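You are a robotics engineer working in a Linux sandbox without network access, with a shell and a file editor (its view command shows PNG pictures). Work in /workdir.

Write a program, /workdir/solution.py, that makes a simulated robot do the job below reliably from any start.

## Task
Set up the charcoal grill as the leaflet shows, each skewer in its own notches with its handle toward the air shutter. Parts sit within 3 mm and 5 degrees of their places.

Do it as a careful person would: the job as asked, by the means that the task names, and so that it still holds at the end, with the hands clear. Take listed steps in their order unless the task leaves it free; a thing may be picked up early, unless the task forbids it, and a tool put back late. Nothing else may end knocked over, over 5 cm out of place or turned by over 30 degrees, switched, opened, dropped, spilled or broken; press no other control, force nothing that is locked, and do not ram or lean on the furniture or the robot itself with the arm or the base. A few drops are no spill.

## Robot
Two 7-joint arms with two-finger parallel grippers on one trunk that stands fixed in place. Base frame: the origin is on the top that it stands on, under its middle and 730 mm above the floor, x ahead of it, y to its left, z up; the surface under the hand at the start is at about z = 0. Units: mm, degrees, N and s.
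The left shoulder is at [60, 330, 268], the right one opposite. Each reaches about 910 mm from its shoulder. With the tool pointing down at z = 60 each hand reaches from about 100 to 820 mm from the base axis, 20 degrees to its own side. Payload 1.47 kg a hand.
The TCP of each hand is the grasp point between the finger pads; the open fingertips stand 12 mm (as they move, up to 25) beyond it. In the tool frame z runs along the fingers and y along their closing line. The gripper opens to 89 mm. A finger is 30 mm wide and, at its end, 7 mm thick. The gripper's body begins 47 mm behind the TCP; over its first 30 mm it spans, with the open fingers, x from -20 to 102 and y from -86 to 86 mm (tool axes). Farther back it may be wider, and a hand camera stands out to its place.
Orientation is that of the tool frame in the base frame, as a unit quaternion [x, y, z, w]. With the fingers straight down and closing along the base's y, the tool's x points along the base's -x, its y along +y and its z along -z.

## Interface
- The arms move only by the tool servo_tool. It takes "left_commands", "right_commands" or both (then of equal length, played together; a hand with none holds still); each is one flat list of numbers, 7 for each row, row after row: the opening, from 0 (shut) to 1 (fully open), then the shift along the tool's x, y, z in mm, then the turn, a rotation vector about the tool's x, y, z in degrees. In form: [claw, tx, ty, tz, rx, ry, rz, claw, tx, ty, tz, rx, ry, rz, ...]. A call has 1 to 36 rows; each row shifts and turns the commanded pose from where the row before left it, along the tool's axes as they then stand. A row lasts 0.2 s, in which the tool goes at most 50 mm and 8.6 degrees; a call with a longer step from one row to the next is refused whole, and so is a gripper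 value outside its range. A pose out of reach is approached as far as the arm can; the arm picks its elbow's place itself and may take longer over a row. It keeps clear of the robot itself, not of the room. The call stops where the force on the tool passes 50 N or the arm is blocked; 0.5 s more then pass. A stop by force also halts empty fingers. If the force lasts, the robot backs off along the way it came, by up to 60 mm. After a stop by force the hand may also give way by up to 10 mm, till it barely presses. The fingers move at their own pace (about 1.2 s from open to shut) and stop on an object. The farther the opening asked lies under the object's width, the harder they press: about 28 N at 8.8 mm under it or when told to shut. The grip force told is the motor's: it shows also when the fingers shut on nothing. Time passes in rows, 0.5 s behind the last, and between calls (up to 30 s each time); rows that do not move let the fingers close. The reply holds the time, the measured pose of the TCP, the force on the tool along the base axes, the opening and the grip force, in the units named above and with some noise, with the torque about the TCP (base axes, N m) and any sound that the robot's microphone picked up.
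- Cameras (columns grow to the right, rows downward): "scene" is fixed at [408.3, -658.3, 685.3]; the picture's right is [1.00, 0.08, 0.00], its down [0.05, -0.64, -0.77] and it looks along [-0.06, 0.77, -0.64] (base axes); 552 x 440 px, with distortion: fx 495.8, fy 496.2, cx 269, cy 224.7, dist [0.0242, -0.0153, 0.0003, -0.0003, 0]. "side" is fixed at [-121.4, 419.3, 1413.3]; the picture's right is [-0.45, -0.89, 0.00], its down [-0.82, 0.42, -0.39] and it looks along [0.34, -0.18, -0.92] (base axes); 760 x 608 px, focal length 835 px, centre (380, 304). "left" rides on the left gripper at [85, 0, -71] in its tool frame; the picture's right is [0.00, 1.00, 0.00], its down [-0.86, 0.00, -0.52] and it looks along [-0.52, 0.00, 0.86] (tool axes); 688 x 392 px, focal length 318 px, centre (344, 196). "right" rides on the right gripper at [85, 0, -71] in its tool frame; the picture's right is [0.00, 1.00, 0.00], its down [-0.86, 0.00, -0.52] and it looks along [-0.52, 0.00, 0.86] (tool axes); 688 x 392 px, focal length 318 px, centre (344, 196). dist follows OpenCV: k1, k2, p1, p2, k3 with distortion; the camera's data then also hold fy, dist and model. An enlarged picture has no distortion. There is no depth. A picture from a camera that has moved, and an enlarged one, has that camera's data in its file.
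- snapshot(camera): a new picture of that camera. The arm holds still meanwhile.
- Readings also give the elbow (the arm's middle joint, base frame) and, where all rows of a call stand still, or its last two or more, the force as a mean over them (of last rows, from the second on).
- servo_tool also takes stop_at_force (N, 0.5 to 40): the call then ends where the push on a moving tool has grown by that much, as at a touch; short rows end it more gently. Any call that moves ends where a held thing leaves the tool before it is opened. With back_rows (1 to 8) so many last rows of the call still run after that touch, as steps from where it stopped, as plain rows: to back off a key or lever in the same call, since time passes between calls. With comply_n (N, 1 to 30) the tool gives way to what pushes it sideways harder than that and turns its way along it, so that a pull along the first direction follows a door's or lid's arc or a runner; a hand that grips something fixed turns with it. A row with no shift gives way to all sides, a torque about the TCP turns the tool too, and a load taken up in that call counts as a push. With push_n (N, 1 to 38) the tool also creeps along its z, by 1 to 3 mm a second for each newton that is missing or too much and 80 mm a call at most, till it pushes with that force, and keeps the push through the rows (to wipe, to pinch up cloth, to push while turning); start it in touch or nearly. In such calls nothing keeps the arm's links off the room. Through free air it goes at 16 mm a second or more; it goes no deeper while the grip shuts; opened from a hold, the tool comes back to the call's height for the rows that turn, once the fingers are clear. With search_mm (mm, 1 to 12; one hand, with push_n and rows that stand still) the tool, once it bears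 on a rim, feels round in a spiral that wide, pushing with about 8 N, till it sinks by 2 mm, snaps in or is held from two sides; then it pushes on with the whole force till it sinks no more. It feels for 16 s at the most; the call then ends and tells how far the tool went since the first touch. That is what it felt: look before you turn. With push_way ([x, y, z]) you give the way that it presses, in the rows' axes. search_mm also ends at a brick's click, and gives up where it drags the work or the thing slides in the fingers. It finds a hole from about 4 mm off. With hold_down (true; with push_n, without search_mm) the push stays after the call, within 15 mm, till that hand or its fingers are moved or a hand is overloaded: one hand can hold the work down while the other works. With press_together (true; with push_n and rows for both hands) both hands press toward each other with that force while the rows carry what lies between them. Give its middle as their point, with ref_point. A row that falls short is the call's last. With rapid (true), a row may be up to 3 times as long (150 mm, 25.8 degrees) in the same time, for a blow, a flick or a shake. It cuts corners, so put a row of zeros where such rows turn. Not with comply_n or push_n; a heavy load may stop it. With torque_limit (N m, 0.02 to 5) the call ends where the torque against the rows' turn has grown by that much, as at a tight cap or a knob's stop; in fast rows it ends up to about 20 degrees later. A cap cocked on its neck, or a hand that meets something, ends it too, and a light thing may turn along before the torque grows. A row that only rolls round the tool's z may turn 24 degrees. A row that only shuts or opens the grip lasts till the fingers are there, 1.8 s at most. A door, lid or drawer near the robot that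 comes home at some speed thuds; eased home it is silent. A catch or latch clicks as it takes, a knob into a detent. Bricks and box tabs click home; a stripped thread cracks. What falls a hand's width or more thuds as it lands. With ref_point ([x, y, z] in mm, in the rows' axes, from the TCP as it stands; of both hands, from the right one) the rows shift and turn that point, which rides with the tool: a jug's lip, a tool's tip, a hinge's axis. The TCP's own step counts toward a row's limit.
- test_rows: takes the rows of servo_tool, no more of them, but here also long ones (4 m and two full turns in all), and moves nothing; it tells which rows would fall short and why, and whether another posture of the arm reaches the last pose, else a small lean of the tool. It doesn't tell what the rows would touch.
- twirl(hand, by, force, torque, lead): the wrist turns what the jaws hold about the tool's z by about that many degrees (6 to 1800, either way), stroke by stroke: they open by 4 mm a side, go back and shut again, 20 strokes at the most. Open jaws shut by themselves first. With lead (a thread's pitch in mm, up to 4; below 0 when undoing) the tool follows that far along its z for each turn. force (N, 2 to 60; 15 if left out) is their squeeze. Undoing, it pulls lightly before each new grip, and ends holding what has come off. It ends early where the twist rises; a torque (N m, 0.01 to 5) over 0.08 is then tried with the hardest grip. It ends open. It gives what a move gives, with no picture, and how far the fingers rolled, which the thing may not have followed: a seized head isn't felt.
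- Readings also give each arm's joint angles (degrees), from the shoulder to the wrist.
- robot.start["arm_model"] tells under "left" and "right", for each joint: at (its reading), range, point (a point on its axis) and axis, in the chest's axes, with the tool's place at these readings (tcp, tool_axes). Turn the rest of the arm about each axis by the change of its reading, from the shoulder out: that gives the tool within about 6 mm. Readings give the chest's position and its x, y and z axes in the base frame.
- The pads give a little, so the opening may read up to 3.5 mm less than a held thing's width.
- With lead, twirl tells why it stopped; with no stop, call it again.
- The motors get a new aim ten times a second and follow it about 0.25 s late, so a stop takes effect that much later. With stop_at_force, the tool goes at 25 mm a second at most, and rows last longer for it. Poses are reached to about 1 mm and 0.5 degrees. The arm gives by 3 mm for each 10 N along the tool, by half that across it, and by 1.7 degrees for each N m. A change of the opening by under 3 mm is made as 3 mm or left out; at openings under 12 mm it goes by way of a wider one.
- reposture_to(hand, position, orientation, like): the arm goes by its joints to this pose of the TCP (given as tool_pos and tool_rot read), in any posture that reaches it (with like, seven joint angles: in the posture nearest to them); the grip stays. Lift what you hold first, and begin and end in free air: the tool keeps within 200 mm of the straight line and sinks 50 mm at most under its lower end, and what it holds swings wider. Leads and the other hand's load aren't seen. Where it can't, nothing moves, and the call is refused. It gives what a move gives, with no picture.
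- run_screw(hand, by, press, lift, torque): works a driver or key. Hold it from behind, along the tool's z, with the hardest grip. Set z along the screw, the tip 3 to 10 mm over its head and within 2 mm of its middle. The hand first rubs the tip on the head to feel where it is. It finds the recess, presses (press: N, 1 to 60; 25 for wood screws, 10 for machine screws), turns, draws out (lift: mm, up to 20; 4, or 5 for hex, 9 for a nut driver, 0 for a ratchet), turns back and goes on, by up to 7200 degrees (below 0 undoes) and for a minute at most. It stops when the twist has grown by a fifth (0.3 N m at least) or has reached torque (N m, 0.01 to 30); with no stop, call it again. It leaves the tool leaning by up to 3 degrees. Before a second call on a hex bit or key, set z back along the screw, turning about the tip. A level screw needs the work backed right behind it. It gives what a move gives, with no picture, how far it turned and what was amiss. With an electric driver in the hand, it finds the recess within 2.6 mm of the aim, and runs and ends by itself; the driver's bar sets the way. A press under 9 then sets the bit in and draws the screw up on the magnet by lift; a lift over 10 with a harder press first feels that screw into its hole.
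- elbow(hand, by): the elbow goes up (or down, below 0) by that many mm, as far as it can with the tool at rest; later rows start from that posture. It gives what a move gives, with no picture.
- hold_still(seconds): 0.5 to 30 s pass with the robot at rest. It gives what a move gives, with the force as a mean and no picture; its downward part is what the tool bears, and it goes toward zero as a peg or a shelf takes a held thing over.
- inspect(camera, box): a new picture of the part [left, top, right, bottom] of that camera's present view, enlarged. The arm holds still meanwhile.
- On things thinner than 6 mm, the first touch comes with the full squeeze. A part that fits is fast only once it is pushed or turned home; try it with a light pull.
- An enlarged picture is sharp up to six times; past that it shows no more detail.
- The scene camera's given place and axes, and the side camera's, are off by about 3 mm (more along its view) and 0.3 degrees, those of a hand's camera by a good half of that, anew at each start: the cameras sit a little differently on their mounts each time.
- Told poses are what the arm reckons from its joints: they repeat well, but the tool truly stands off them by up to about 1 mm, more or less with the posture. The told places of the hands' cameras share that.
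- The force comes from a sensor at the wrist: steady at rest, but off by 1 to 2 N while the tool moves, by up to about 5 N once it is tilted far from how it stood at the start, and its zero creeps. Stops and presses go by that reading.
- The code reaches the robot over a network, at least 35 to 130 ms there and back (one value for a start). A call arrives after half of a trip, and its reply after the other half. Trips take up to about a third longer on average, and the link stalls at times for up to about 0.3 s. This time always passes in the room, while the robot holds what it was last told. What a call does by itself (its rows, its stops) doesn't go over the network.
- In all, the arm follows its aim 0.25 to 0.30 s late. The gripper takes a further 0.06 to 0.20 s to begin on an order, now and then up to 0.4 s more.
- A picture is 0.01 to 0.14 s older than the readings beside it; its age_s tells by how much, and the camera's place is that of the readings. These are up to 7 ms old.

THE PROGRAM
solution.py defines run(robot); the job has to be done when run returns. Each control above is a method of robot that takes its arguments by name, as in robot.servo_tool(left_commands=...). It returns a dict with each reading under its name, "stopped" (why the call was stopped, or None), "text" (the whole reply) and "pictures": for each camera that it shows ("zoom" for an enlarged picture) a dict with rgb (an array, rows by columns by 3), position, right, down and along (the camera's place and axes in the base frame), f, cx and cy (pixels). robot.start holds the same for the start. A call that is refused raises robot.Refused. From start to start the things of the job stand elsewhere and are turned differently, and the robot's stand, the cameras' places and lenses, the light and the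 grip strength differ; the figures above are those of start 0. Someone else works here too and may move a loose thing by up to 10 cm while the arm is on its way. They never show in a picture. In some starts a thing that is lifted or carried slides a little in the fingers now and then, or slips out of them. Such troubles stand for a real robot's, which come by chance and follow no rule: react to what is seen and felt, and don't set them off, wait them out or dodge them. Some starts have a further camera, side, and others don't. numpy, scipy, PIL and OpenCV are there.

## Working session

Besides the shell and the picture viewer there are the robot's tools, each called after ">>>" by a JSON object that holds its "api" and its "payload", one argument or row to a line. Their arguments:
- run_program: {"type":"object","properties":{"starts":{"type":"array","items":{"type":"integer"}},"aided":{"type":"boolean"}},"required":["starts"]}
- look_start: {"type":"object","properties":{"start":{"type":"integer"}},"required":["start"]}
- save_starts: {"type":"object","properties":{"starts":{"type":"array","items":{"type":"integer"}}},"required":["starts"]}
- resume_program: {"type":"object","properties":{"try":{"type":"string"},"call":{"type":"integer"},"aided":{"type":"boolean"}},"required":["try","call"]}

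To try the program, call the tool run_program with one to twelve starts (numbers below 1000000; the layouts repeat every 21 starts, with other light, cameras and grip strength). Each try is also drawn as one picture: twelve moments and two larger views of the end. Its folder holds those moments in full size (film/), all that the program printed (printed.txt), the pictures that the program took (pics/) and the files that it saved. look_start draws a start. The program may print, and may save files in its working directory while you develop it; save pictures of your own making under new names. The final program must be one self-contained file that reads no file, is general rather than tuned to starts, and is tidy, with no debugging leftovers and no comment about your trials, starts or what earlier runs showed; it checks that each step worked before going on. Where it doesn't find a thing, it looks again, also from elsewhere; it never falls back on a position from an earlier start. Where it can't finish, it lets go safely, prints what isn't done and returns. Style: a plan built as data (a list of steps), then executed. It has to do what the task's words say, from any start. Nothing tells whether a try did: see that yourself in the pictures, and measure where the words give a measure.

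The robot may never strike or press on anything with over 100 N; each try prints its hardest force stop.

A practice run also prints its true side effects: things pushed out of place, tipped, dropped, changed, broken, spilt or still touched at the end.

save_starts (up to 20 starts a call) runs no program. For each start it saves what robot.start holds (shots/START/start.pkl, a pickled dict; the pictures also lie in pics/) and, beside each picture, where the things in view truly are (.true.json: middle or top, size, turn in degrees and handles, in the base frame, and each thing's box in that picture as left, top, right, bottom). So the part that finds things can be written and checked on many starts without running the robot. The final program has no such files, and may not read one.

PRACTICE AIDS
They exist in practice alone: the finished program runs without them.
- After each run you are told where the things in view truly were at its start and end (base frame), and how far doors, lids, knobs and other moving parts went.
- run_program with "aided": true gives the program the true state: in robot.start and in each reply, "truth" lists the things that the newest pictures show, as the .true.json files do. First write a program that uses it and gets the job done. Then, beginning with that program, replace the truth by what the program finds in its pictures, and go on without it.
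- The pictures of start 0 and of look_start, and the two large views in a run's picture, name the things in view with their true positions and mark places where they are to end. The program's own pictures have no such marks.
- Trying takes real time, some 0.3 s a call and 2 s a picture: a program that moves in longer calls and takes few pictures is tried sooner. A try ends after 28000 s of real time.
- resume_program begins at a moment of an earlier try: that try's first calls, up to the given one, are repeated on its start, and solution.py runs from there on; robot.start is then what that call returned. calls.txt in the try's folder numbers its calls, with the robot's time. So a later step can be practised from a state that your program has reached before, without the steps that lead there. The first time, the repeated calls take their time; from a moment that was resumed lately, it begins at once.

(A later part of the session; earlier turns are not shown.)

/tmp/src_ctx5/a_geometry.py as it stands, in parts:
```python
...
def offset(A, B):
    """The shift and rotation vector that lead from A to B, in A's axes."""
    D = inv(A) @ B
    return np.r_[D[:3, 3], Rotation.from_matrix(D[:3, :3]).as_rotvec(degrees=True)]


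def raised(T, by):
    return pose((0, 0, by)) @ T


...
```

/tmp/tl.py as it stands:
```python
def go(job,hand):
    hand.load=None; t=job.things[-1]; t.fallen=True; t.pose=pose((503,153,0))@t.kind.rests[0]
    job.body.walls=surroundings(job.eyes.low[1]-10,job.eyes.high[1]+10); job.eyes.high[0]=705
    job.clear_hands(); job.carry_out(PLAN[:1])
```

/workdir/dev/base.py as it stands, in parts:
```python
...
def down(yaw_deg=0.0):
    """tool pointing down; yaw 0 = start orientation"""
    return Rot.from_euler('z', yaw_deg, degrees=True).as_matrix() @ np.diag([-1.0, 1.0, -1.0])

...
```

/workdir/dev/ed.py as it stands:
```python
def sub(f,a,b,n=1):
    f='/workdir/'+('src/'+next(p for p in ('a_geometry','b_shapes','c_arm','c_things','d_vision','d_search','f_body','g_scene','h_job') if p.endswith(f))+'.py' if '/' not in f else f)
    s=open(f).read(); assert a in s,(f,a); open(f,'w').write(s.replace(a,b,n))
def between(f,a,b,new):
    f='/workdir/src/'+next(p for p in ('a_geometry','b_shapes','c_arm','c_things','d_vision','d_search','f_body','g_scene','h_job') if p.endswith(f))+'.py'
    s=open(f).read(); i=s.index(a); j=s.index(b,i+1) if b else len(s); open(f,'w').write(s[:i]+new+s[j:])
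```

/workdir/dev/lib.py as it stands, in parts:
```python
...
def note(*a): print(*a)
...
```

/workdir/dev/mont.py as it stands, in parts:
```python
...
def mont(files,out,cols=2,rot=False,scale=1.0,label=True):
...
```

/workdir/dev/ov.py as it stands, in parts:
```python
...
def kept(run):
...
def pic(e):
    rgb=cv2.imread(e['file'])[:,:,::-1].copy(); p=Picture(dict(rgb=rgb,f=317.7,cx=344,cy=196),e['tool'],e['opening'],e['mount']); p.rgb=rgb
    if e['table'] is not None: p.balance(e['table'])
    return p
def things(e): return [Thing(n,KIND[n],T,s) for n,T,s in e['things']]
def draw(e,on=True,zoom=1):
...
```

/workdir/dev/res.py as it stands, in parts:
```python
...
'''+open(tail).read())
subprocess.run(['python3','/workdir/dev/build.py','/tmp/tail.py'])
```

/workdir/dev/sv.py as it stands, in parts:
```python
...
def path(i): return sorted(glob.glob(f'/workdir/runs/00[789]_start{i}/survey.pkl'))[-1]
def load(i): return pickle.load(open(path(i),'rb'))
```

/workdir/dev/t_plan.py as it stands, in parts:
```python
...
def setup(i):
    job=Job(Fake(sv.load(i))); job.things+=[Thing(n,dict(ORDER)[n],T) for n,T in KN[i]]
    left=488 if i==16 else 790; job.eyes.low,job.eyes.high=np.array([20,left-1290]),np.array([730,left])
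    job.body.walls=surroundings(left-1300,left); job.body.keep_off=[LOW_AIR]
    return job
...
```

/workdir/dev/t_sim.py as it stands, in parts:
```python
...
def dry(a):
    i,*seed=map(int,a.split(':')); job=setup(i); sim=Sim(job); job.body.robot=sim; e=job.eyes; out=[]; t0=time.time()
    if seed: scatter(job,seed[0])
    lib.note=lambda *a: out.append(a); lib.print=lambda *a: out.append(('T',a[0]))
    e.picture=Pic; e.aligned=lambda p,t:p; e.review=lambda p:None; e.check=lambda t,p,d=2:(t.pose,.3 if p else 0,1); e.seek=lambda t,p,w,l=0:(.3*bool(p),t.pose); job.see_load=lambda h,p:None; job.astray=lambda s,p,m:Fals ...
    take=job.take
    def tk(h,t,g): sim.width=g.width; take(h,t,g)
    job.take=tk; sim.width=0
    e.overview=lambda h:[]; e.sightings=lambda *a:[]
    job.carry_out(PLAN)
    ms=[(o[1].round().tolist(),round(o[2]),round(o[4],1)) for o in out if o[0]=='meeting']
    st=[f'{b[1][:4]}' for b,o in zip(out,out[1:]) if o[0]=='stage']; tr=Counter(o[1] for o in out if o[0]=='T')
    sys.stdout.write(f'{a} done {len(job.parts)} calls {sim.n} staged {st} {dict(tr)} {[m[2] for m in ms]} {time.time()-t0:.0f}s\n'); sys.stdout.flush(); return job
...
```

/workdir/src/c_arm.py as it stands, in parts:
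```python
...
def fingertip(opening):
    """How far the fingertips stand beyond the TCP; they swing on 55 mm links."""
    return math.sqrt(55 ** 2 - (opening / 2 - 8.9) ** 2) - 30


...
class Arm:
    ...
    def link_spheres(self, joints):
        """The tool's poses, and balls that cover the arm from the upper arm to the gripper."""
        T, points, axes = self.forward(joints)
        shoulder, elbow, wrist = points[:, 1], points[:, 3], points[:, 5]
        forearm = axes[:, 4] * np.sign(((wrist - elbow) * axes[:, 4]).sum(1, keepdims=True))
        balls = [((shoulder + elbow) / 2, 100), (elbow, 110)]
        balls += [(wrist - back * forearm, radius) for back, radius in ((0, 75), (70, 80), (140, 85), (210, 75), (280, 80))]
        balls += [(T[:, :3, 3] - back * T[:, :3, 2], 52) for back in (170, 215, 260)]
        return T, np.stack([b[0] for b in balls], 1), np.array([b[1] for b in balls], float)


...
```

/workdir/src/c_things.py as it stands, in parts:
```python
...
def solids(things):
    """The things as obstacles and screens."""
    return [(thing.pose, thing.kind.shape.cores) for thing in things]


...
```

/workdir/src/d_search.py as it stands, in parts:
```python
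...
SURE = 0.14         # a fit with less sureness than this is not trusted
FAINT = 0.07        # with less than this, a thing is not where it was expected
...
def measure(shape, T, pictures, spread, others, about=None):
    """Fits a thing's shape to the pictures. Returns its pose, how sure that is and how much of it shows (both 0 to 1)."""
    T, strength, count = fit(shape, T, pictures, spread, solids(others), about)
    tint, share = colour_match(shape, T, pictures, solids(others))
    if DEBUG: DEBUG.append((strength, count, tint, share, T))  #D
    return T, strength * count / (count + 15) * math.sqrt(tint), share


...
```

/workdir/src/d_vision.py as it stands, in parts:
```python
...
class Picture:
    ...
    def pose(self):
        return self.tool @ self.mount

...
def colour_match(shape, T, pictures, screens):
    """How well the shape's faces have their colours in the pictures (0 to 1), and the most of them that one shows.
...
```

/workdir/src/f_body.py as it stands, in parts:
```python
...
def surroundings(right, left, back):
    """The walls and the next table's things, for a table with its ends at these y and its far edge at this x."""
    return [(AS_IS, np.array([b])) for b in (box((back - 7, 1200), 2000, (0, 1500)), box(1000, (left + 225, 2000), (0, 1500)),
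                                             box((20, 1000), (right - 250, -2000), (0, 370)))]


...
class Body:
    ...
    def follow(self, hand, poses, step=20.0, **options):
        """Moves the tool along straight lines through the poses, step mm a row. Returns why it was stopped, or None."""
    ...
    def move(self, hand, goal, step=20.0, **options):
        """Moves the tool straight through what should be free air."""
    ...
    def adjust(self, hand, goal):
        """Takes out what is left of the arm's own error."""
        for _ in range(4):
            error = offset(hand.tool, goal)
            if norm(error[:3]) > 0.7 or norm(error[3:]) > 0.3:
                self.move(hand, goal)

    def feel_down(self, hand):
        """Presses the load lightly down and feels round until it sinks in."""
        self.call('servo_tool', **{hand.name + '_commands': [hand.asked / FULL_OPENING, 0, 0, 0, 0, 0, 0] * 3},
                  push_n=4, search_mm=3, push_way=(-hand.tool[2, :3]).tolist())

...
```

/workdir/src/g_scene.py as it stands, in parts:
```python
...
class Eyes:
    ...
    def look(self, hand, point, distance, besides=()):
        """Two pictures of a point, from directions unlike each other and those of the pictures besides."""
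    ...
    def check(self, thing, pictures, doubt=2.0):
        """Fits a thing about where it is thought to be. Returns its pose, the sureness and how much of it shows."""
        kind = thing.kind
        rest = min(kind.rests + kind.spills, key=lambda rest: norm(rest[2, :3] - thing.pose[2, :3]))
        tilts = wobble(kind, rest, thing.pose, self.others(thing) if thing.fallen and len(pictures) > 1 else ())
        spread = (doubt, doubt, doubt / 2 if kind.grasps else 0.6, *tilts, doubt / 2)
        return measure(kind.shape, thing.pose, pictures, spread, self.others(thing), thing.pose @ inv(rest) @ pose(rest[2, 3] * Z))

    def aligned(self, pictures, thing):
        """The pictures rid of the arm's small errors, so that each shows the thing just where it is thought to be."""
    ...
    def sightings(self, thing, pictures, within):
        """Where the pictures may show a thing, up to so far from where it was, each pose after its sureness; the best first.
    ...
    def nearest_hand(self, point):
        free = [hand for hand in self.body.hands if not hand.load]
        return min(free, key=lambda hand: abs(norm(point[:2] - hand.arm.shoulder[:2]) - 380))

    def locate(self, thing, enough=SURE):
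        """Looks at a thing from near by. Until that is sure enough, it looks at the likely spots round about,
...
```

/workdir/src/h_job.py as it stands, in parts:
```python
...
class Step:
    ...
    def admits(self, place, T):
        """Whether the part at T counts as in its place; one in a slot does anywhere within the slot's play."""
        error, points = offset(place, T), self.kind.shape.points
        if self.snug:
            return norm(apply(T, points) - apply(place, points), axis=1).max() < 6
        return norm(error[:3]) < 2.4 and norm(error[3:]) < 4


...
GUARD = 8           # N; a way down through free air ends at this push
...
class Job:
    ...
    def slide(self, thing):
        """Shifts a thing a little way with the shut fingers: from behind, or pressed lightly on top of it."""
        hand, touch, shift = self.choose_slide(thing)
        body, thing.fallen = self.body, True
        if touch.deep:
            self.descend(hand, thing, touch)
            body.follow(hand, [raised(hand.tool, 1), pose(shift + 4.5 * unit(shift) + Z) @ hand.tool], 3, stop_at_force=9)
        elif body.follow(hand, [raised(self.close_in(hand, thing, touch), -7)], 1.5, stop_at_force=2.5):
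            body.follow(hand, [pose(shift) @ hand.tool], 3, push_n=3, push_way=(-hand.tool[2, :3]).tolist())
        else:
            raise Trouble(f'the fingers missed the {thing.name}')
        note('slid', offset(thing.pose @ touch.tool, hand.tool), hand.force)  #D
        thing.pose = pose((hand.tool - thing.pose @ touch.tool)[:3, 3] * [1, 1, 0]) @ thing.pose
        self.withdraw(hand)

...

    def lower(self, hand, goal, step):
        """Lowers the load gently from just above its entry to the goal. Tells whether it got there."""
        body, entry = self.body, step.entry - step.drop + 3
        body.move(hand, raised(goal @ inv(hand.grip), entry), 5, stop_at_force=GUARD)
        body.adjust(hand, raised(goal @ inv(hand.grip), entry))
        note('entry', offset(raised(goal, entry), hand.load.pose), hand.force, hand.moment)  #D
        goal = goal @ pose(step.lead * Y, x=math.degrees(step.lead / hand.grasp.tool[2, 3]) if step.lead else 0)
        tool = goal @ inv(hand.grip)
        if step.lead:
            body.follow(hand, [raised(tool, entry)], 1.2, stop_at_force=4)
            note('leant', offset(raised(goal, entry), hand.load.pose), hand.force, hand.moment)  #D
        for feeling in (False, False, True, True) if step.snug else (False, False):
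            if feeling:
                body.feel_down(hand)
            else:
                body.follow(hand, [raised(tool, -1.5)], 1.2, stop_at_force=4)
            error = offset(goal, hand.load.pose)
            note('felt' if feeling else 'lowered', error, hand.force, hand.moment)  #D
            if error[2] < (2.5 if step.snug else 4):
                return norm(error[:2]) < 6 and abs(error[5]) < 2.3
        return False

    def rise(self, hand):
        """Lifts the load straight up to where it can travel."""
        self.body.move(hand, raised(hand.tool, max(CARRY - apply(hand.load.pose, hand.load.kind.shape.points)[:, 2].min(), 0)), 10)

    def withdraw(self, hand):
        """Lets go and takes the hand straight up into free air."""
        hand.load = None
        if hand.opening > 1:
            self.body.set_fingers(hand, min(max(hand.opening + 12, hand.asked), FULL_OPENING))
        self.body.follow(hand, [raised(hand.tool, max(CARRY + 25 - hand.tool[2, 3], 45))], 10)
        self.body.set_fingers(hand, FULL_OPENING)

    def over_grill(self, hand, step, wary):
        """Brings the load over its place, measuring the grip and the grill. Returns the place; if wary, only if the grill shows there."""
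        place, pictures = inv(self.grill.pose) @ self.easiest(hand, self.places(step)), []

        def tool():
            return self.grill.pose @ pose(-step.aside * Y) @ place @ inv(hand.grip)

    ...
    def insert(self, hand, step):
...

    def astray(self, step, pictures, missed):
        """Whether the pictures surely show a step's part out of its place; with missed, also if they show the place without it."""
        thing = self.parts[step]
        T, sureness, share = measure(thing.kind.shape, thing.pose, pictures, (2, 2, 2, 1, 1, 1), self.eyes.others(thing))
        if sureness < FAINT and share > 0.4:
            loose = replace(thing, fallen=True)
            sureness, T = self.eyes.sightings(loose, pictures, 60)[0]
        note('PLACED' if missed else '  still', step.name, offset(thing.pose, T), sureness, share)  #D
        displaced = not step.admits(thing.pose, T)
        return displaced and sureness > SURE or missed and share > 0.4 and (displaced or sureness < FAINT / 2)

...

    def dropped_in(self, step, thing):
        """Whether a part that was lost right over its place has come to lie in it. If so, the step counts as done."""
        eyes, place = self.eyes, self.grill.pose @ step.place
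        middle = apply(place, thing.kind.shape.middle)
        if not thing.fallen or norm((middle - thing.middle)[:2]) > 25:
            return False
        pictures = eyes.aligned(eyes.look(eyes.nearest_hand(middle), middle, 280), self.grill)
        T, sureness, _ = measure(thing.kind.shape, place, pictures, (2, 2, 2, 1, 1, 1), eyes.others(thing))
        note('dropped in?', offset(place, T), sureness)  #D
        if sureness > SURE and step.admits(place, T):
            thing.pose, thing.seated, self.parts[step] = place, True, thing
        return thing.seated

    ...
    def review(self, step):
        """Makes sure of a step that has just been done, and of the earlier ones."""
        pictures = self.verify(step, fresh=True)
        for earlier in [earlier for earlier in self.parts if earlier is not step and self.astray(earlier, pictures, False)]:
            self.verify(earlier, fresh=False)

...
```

```bash
cd /workdir; cat > dev/t_inh.py <<'EOF'
from ov import *
import glob
for run in sys.argv[1:]:
    K=kept(run)
    for e in K:
        if e['load']!=13: continue
        p=pic(e); th=things(e); t=th[13]; pads=e['tool']@pose((fingertip(64)-8)*Z); oth=[o for o in th if o is not t]
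        if abs(e['opening']-64)>3: continue
        out=[]
        for x,z,shift,turn in [(0,0,1.5,.5),(0,0,2,3)]+[(x,z,5,7.5) for x in (0,13,-13) for z in (0,13)]:
            T,s,_=measure(t.kind.shape,pads@pose((x,0,z))@inv(pads)@t.pose,[p],(shift,.3,shift,.3,turn,.3),oth,pads)
            o=offset(t.pose,T); out.append((round(s,2),round(o[1],1),round(o[2],1),round(o[3],1)))
        print(run[4:],e['call'],'up',t.pose[2,2].round(1),*[tuple(map(float,o)) for o in (out[0],out[1],max(out[2:]))])
EOF
dev/py dev/t_inh.py 051_start117 051_start115 051_start116 051_start108 050_start135
```

```text
start117 91 up 0.3 (0.28, -0.1, 0.2, -0.1) (0.28, -0.1, 0.3, -0.2) (0.28, -0.1, 0.3, -0.2)
start117 96 up 0.3 (0.27, -0.1, -0.1, -0.0) (0.27, -0.1, -0.1, -0.0) (0.27, -0.1, -0.2, 0.0)
start117 147 up 0.3 (0.15, 0.3, 0.1, -0.1) (0.1, -9.3, -0.5, -6.2) (0.11, -10.2, 8.4, -6.0)
start117 153 up 1.0 (0.07, -0.1, -0.0, -0.0) (0.13, -3.2, -0.4, -2.0) (0.16, 18.7, -4.1, 11.1)
start117 158 up 0.3 (0.06, 0.2, 0.0, 0.0) (0.09, -4.4, -0.3, -2.9) (0.11, 17.5, -14.6, 9.3)
start117 201 up 0.3 (0.09, 1.1, -0.6, -0.0) (0.1, 1.0, -0.5, -0.3) (0.12, 2.4, 5.1, -1.7)
start117 206 up 0.3 (0.12, 0.2, -0.5, -0.1) (0.12, -0.1, -0.5, -0.5) (0.13, 5.2, -9.6, 5.6)
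start117 255 up 0.3 (0.18, 0.3, -0.1, 0.0) (0.22, -1.0, -0.4, -0.8) (0.22, -1.0, -1.2, -0.8)
start117 317 up 0.3 (0.26, 0.4, -0.2, -0.0) (0.3, -0.6, -0.4, -0.6) (0.3, 1.8, -7.4, 0.9)
start117 323 up 1.0 (0.2, 0.2, 0.0, -0.0) (0.23, -1.1, -0.1, -0.8) (0.24, 2.1, -17.8, 0.9)
start117 326 up 1.0 (0.22, 0.2, 0.0, -0.0) (0.26, -1.0, -0.1, -0.7) (0.25, 1.9, -7.1, 1.0)
start117 360 up 1.0 (0.16, -0.6, -0.1, 0.0) (0.11, 1.2, -0.0, 1.1) (0.27, -0.2, -17.7, 0.4)
start117 363 up 1.0 (0.12, -0.2, -0.1, 0.0) (0.11, 6.0, 0.6, 3.8) (0.2, 0.3, -17.7, 0.4)
start117 824 up 0.1 (0.18, 0.0, -0.0, -0.0) (0.18, -0.0, -0.1, -0.1) (0.14, -1.6, -17.1, -2.4)
start117 831 up 0.3 (0.18, 0.0, -0.1, -0.1) (0.18, -0.1, -0.1, -0.2) (0.22, 15.8, -15.5, 8.4)
start117 900 up 0.3 (0.2, 0.0, -0.4, 0.0) (0.2, 0.1, -0.6, 0.1) (0.2, -0.0, -1.1, 0.3)
start117 904 up 0.3 (0.31, -0.1, -0.4, -0.0) (0.31, -0.1, -0.6, 0.0) (0.31, -0.1, -0.8, 0.1)
start117 949 up 0.3 (0.35, -0.1, -0.0, 0.1) (0.35, 0.2, 0.0, 0.4) (0.35, 0.6, 0.2, 1.0)
start117 953 up 0.3 (0.32, -0.1, -0.1, 0.1) (0.33, 0.3, 0.0, 0.4) (0.33, 0.6, 0.2, 1.1)
start117 998 up 0.3 (0.26, -2.5, 0.9, -0.2) (0.36, -5.4, 0.3, -2.8) (0.37, -5.7, 0.2, -3.1)
start117 1002 up 0.3 (0.28, -0.5, -0.1, -0.1) (0.35, -2.6, -0.6, -2.1) (0.36, -3.2, -0.8, -2.7)
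start115 99 up 0.3 (0.27, 0.8, -0.1, 0.2) (0.27, 0.9, -0.3, 0.3) (0.28, 0.9, -1.2, 0.3)
start115 104 up 1.0 (0.23, 0.3, -0.0, 0.2) (0.24, 0.5, -0.2, 0.4) (0.35, -14.8, -10.4, -8.2)
start115 110 up 0.3 (0.28, 0.6, -0.2, 0.1) (0.28, 0.6, -0.3, 0.1) (0.28, 0.5, -0.9, 0.1)
start115 159 up 0.3 (0.18, 0.3, -0.1, 0.1) (0.18, 0.4, -0.2, 0.1) (0.18, 0.4, -0.8, 0.1)
start115 165 up 1.0 (0.32, -0.4, -0.1, -0.1) (0.32, -0.5, -0.2, -0.1) (0.32, -0.5, -0.9, -0.1)
start115 171 up 0.3 (0.22, 0.2, -0.1, -0.0) (0.22, 0.2, -0.2, -0.0) (0.23, 0.2, -1.2, -0.0)
start115 221 up 0.3 (0.13, -0.3, -0.2, -0.0) (0.13, -0.3, -0.2, -0.0) (0.16, 13.6, -6.2, 8.1)
start115 226 up 1.0 (0.21, 0.2, -0.2, 0.2) (0.22, 0.4, -0.1, 0.4) (0.25, 12.2, 2.1, 7.9)
start115 229 up 1.0 (0.22, -0.5, -0.1, -0.1) (0.22, -0.6, -0.2, -0.2) (0.2, -0.2, -6.8, -0.5)
start116 94 up 0.3 (0.15, 0.4, -0.1, 0.0) (0.15, 0.4, -0.2, -0.0) (0.16, 17.2, -15.3, 8.8)
start116 99 up 0.3 (0.24, 0.4, -0.0, -0.0) (0.24, 0.3, -0.1, -0.0) (0.24, 0.4, -0.4, -0.0)
start116 146 up 0.3 (0.18, -0.0, 0.0, -0.1) (0.18, -0.1, -0.0, -0.2) (0.18, -0.1, -0.0, -0.2)
start116 151 up 1.0 (0.12, -0.8, -0.3, 0.2) (0.14, -0.2, -0.3, 0.7) (0.18, 11.4, -5.7, 7.4)
start116 154 up 1.0 (0.12, -0.5, -0.2, 0.1) (0.14, 0.2, -0.2, 0.5) (0.16, 3.0, -17.2, 0.9)
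start108 98 up 0.3 (0.18, 0.2, -0.0, 0.0) (0.18, 0.3, -0.1, 0.0) (0.18, 0.3, -0.3, 0.0)
start108 144 up 0.3 (0.22, 0.1, -0.0, -0.0) (0.25, -1.5, -0.3, -1.0) (0.25, -1.5, -0.5, -1.0)
start108 150 up 1.0 (0.27, 0.1, -0.0, 0.0) (0.28, -0.1, 0.1, -0.1) (0.34, -1.5, 0.5, -0.9)
start108 153 up 1.0 (0.27, 0.1, -0.0, 0.0) (0.34, -1.5, 0.0, -0.9) (0.34, -1.5, 0.5, -0.9)
start135 128 up 0.3 (0.2, -0.3, -0.3, 0.1) (0.21, 0.0, -0.3, 0.4) (0.33, 16.3, -4.9, 9.9)
start135 133 up 1.0 (0.12, -0.4, -0.2, -0.1) (0.12, -0.7, -0.3, -0.3) (0.15, 17.0, 3.6, 11.0)
start135 136 up 1.0 (0.14, -0.3, -0.1, -0.0) (0.14, -0.5, -0.2, -0.2) (0.14, 0.2, -6.9, -0.4)
```

```bash
cd /workdir; awk '$1>=364 && $1<=371' runs/051_start117/replies.txt | sed -E 's/\| left_joint.*right_elbow[^|]*\|/|/; s/chest position.*\]\]//' | cut -c1-400; cat > /tmp/z.py <<'EOF'
from ov import *
K=kept('051_start117'); ims=[]
for c in (317,323,326,360,363):
    e=next(k for k in K if k['call']==c); im=draw(e,False,4)[850:1400,950:1850]; cv2.putText(im,str(c),(3,24),0,1,(0,0,255),2); ims.append(cv2.resize(im,None,fx=.75,fy=.75))
mont(ims,'v/a.png',2)
EOF
cp /tmp/z.py dev/z.py; dev/py dev/z.py
```

```text
364 servo_tool {'left_commands': (2, [0.0, -4.21, 0.01, -0.94, 0.07, -0.03, -0.01]), 'stop_at_force': 8} clock: 689.3 | left_tool_pos: [255.7, 252.3, 156.3] | left_tool_rot: [0.652, 0.629, 0.305, -0.294] | left_ft_force: [-0.1, -0.4, -1.7] | left_moment: [0.07, 0.01, 0.0] | left_grip_width: 64.0 | left_grip_force: 27.1 | left joints allow a turn about the tool's z of: [330.0, -20.0] | 
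365 servo_tool {'left_commands': (1, [0.0, 0.06, 0.18, 0.17, 0.15, -1.32, -0.02]), 'stop_at_force': 4} clock: 690.1 | left_tool_pos: [255.8, 252.7, 155.9] | left_tool_rot: [0.656, 0.633, 0.295, -0.287] | left_ft_force: [-0.2, -0.4, -1.8] | left_moment: [0.07, -0.01, -0.01] | left_grip_width: 64.0 | left_grip_force: 27.4 | left joints allow a turn about the tool's z of: [360.0, -20.0] | 
366 servo_tool {'left_commands': (20, [0.0, -0.88, 0.01, 0.76, -0.0, 0.01, -0.01]), 'stop_at_force': 4} clock: 694.7 | left_tool_pos: [256.4, 253.1, 132.2] | left_tool_rot: [0.656, 0.632, 0.296, -0.287] | left_ft_force: [-0.1, -0.5, -1.7] | left_moment: [0.08, 0.01, 0.0] | left_grip_width: 64.0 | left_grip_force: 27.0 | left joints allow a turn about the tool's z of: [330.0, -20.0] | 
367 servo_tool {'left_commands': (1, [0.86, 0.0, 0.0, 0.0, 0.0, 0.0, 0.0])} clock: 695.9 | left_tool_pos: [256.4, 253.1, 132.2] | left_tool_rot: [0.653, 0.635, 0.294, -0.288] | left_ft_force: [0.0, -0.4, -0.4] | left_mean force: [-0.07, -0.44, -0.72] | left_moment: [0.09, 0.0, 0.01] | left_grip_width: 76.4 | left_grip_force: 0.0 | left joints allow a turn about the tool's z of: [330.0, -20.0] | 
368 servo_tool {'left_commands': (6, [0.86, 6.6, -0.02, -5.82, -0.0, -0.0, 0.0])} clock: 697.7 | left_tool_pos: [255.5, 253.1, 184.7] | left_tool_rot: [0.653, 0.635, 0.294, -0.288] | left_ft_force: [-0.1, -0.3, -0.4] | left_moment: [0.09, 0.0, -0.01] | left_grip_width: 76.4 | left_grip_force: 0.1 | left joints allow a turn about the tool's z of: [360.0, -20.0] | 
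369 servo_tool {'left_commands': (1, [1.0, 0.0, 0.0, 0.0, 0.0, 0.0, 0.0])} clock: 698.9 | left_tool_pos: [256.1, 252.1, 184.7] | left_tool_rot: [0.653, 0.635, 0.294, -0.288] | left_ft_force: [-0.1, -0.4, -0.4] | left_mean force: [-0.09, -0.43, -0.37] | left_moment: [0.09, 0.0, 0.0] | left_grip_width: 88.8 | left_grip_force: 0.1 | left joints allow a turn about the tool's z of: [360.0, -20.0] | 
370 reposture_to {'hand': 'left'} clock: 701.0 | left_tool_pos: [249.7, 257.8, 211.2] | left_tool_rot: [0.902, 0.383, 0.067, -0.189] | left_ft_force: [-0.3, -0.5, -0.3] | left_moment: [0.11, -0.02, -0.02] | left_grip_width: 88.8 | left_grip_force: 0.1 | 
371 reposture_to {'hand': 'left'} clock: 703.0 | left_tool_pos: [256.5, 253.4, 250.2] | left_tool_rot: [0.996, 0.0, 0.084, 0.0] | left_ft_force: [-0.1, -0.3, -0.4] | left_moment: [0.07, -0.03, 0.0] | left_grip_width: 88.8 | left_grip_force: 0.3 | 
```

View /workdir/v/a.png

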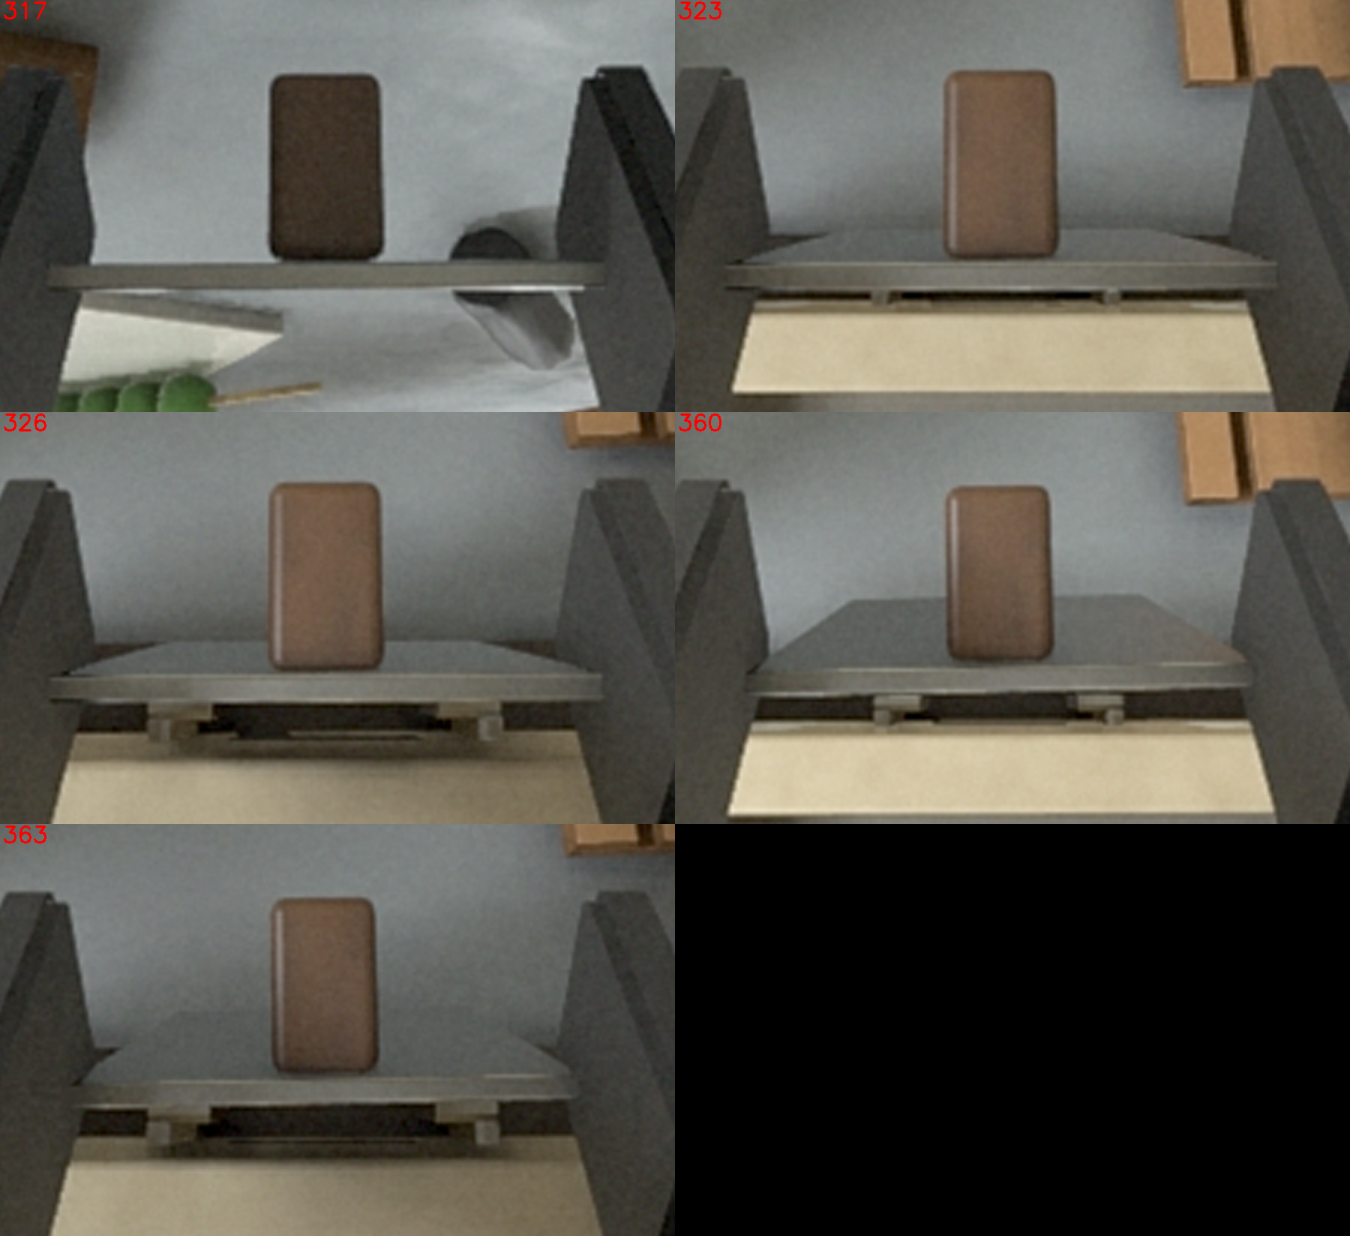

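```bash
cd /workdir; cp -r src /tmp/src_ctx6; cat > /tmp/e1.py <<'EOF'
import sys; sys.path.insert(0,'/workdir/dev')
from ed import *
between('job', "    def lower(self, hand, goal, step):", "    def rise(self, hand):", '''    def lower(self, hand, goal, step):
        """Lowers the load gently from just above its entry to the goal. Tells whether it got there."""
        body, entry = self.body, step.entry - step.drop + 3
        tool = goal @ inv(hand.grip)
        body.move(hand, raised(tool, entry), 5, stop_at_force=GUARD)
        body.adjust(hand, raised(tool, entry))
        note('entry', offset(raised(goal, entry), hand.load.pose), hand.force, hand.moment)  #D
        if step.lead:
            return self.into_guides(hand, goal @ pose(step.lead * Y, x=math.degrees(step.lead / hand.grasp.tool[2, 3])), entry)
        for feeling in (False, False, True, True) if step.snug else (False, False):
            if feeling:
                body.feel_down(hand)
            else:
                body.follow(hand, [raised(tool, -1.5)], 1.2, stop_at_force=4)
            error = offset(goal, hand.load.pose)
            note('felt' if feeling else 'lowered', error, hand.force, hand.moment)  #D
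            if error[2] < (2.5 if step.snug else 4):
                return norm(error[:2]) < 6 and abs(error[5]) < 2.3
        return False

    def into_guides(self, hand, goal, entry):
        """Leans the load's foot on the wall and draws it along the tops of the guides until it sinks to the goal.

        Tells whether it is then held from the side, as it is only between the guides."""
        body, tool, across = self.body, goal @ inv(hand.grip), goal[:3, 0]
        body.follow(hand, [raised(tool, entry)], 1.2, stop_at_force=4)
        note('leant', offset(raised(goal, entry), hand.load.pose), hand.force, hand.moment)  #D
        for aside in (0, 0.8, 1.6, 0.8, -0.8, -1.6, -2.4, -1.2, 1.2, 2.4):
            if aside:
                body.press(hand, raised(pose(aside * across) @ tool, hand.tool[2, 3] - tool[2, 3]), 0.4)
                note('drawn', offset(goal, hand.load.pose), hand.force, hand.moment)  #D
            body.follow(hand, [raised(hand.tool if aside else tool, -1.5 - (hand.tool[2, 3] - tool[2, 3]) * bool(aside))], 1.2, stop_at_force=4)
            note('lowered', offset(goal, hand.load.pose), hand.force, hand.moment)  #D
            if hand.tool[2, 3] < tool[2, 3] + 2.5:
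                rest = hand.tool
                held = body.follow(hand, [pose(4 * across) @ rest], 0.4, stop_at_force=3)
                note('tried', held, offset(goal, hand.load.pose), hand.force, hand.moment)  #D
                body.follow(hand, [rest])
                return bool(held)
        return False

''')
sub('job', """            body.follow(hand, [pose(shift) @ hand.tool], 3, push_n=3, push_way=(-hand.tool[2, :3]).tolist())
""", """            body.press(hand, pose(shift) @ hand.tool, 3)
""")
sub('body', """    def feel_down(self, hand):""", """    def press(self, hand, goal, step):
        \"\"\"Moves the tool level to a goal while it presses lightly down.\"\"\"
        self.follow(hand, [goal], step, push_n=3, push_way=(-hand.tool[2, :3]).tolist())

    def feel_down(self, hand):""")
between('job', "    def astray(self, step, pictures, missed):", "    def dropped_in(", '''    def in_place(self, step, pictures, fresh):
        """Whether the pictures show a step's part in its place or surely out of it; None if they leave that open.

        A part that has only just been let go is out of its place also if they show the place without it."""
        thing = self.parts[step]
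        shape, others = thing.kind.shape, self.eyes.others(thing)
        in_view = colour_match(shape, thing.pose, pictures, solids(others))[1] > 0.4
        T, sureness, _ = measure(shape, thing.pose, pictures, (2, 2, 2, 1, 1, 1), others)
        if sureness < FAINT and (fresh or in_view):
            sureness, T = self.eyes.sightings(replace(thing, fallen=True), pictures, 60)[0]
        note('PLACED' if fresh else '  still', step.name, offset(thing.pose, T), sureness, in_view)  #D
        if sureness > FAINT / 2 and step.admits(thing.pose, T):
            return True
        return False if sureness > SURE or fresh and in_view else None

    def verify(self, step, fresh):
        """Looks at the part of a step, and again if in doubt; out of its place, it counts as not done. Returns the pictures."""
        eyes, thing, pictures = self.eyes, self.parts[step], []
        for distance in (280, 230):
            pictures += eyes.look(eyes.nearest_hand(thing.middle), thing.middle, distance, besides=pictures)
            T, sureness, _ = eyes.check(self.grill, pictures)
            if sureness > 1.3 * FAINT:
                eyes.shift(self.grill, T)
            else:
                eyes.locate(self.grill)
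                pictures = eyes.look(eyes.nearest_hand(thing.middle), thing.middle, distance)
            pictures = eyes.aligned(pictures, self.grill)
            if verdict := self.in_place(step, pictures, fresh):
                break
        if verdict is False:
            print(f'{step.name}: the {thing.name} is not in its place')
            del self.parts[step]
            thing.seated, thing.fallen = False, True
        return pictures

''')
sub('job', "if earlier is not step and self.astray(earlier, pictures, False)]:", "if earlier is not step and self.in_place(earlier, pictures, False) is False]:")
sub('arm', """        balls = [((shoulder + elbow) / 2, 100), (elbow, 110)]
""", """        balls = [(shoulder + 80 * self.sense * axes[:, 1], 30), ((shoulder + elbow) / 2, 100), (elbow, 110)]
""")
sub('arm', "balls that cover the arm from the upper arm to the gripper", "balls that cover the arm from the shoulder to the gripper")
sub('dev/t_sim.py', "job.astray=lambda s,p,m:False", "job.in_place=lambda s,p,m:True; job.into_guides=lambda *a:True")
sub('dev/t_plan.py', "surroundings(left-1300,left)", "surroundings(left-1300,left,714 if i in (7,9) else 764)")
EOF
python3 /tmp/e1.py; cat dev/tl.py; grep -n "ov.py\|eyes.others" src/*.py | head -3; dev/py dev/ov.py 051_start115 239 242
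```

```text
def go(job,hand):
    hand.load=None
    for step in PLAN:
        for t in job.things:
            if t.seated and t.kind is step.kind and step not in job.parts and t not in job.parts.values() and norm(apply(job.grill.pose@step.place,t.kind.shape.middle)-t.middle)<12: job.parts[step]=t
    for i,at in FALLEN.items():
        t=job.things[i]; t.fallen=True
        if at: t.pose=pose(at)@t.kind.rests[0]
    globals().update(TRIES=6); job.clear_hands(); job.carry_out(PLAN[:UPTO]); print([s.name for s in PLAN[:UPTO] if s not in job.parts])
src/h_job.py:160:        obstacles = [*solids(self.eyes.others(thing)), *self.body.walls, TRUNK, *(hand.arm.column for hand in self.body.hands)]
src/h_job.py:283:            return measure(thing.kind.shape, T, [picture], (shift, 0.3, shift, 0.3, turn, 0.3), self.eyes.others(thing), pads)
src/h_job.py:416:        if clearance(solids(self.eyes.others(hand.load)), apply(spot, hand.load.kind.shape.points)[None])[0] < 8:
```

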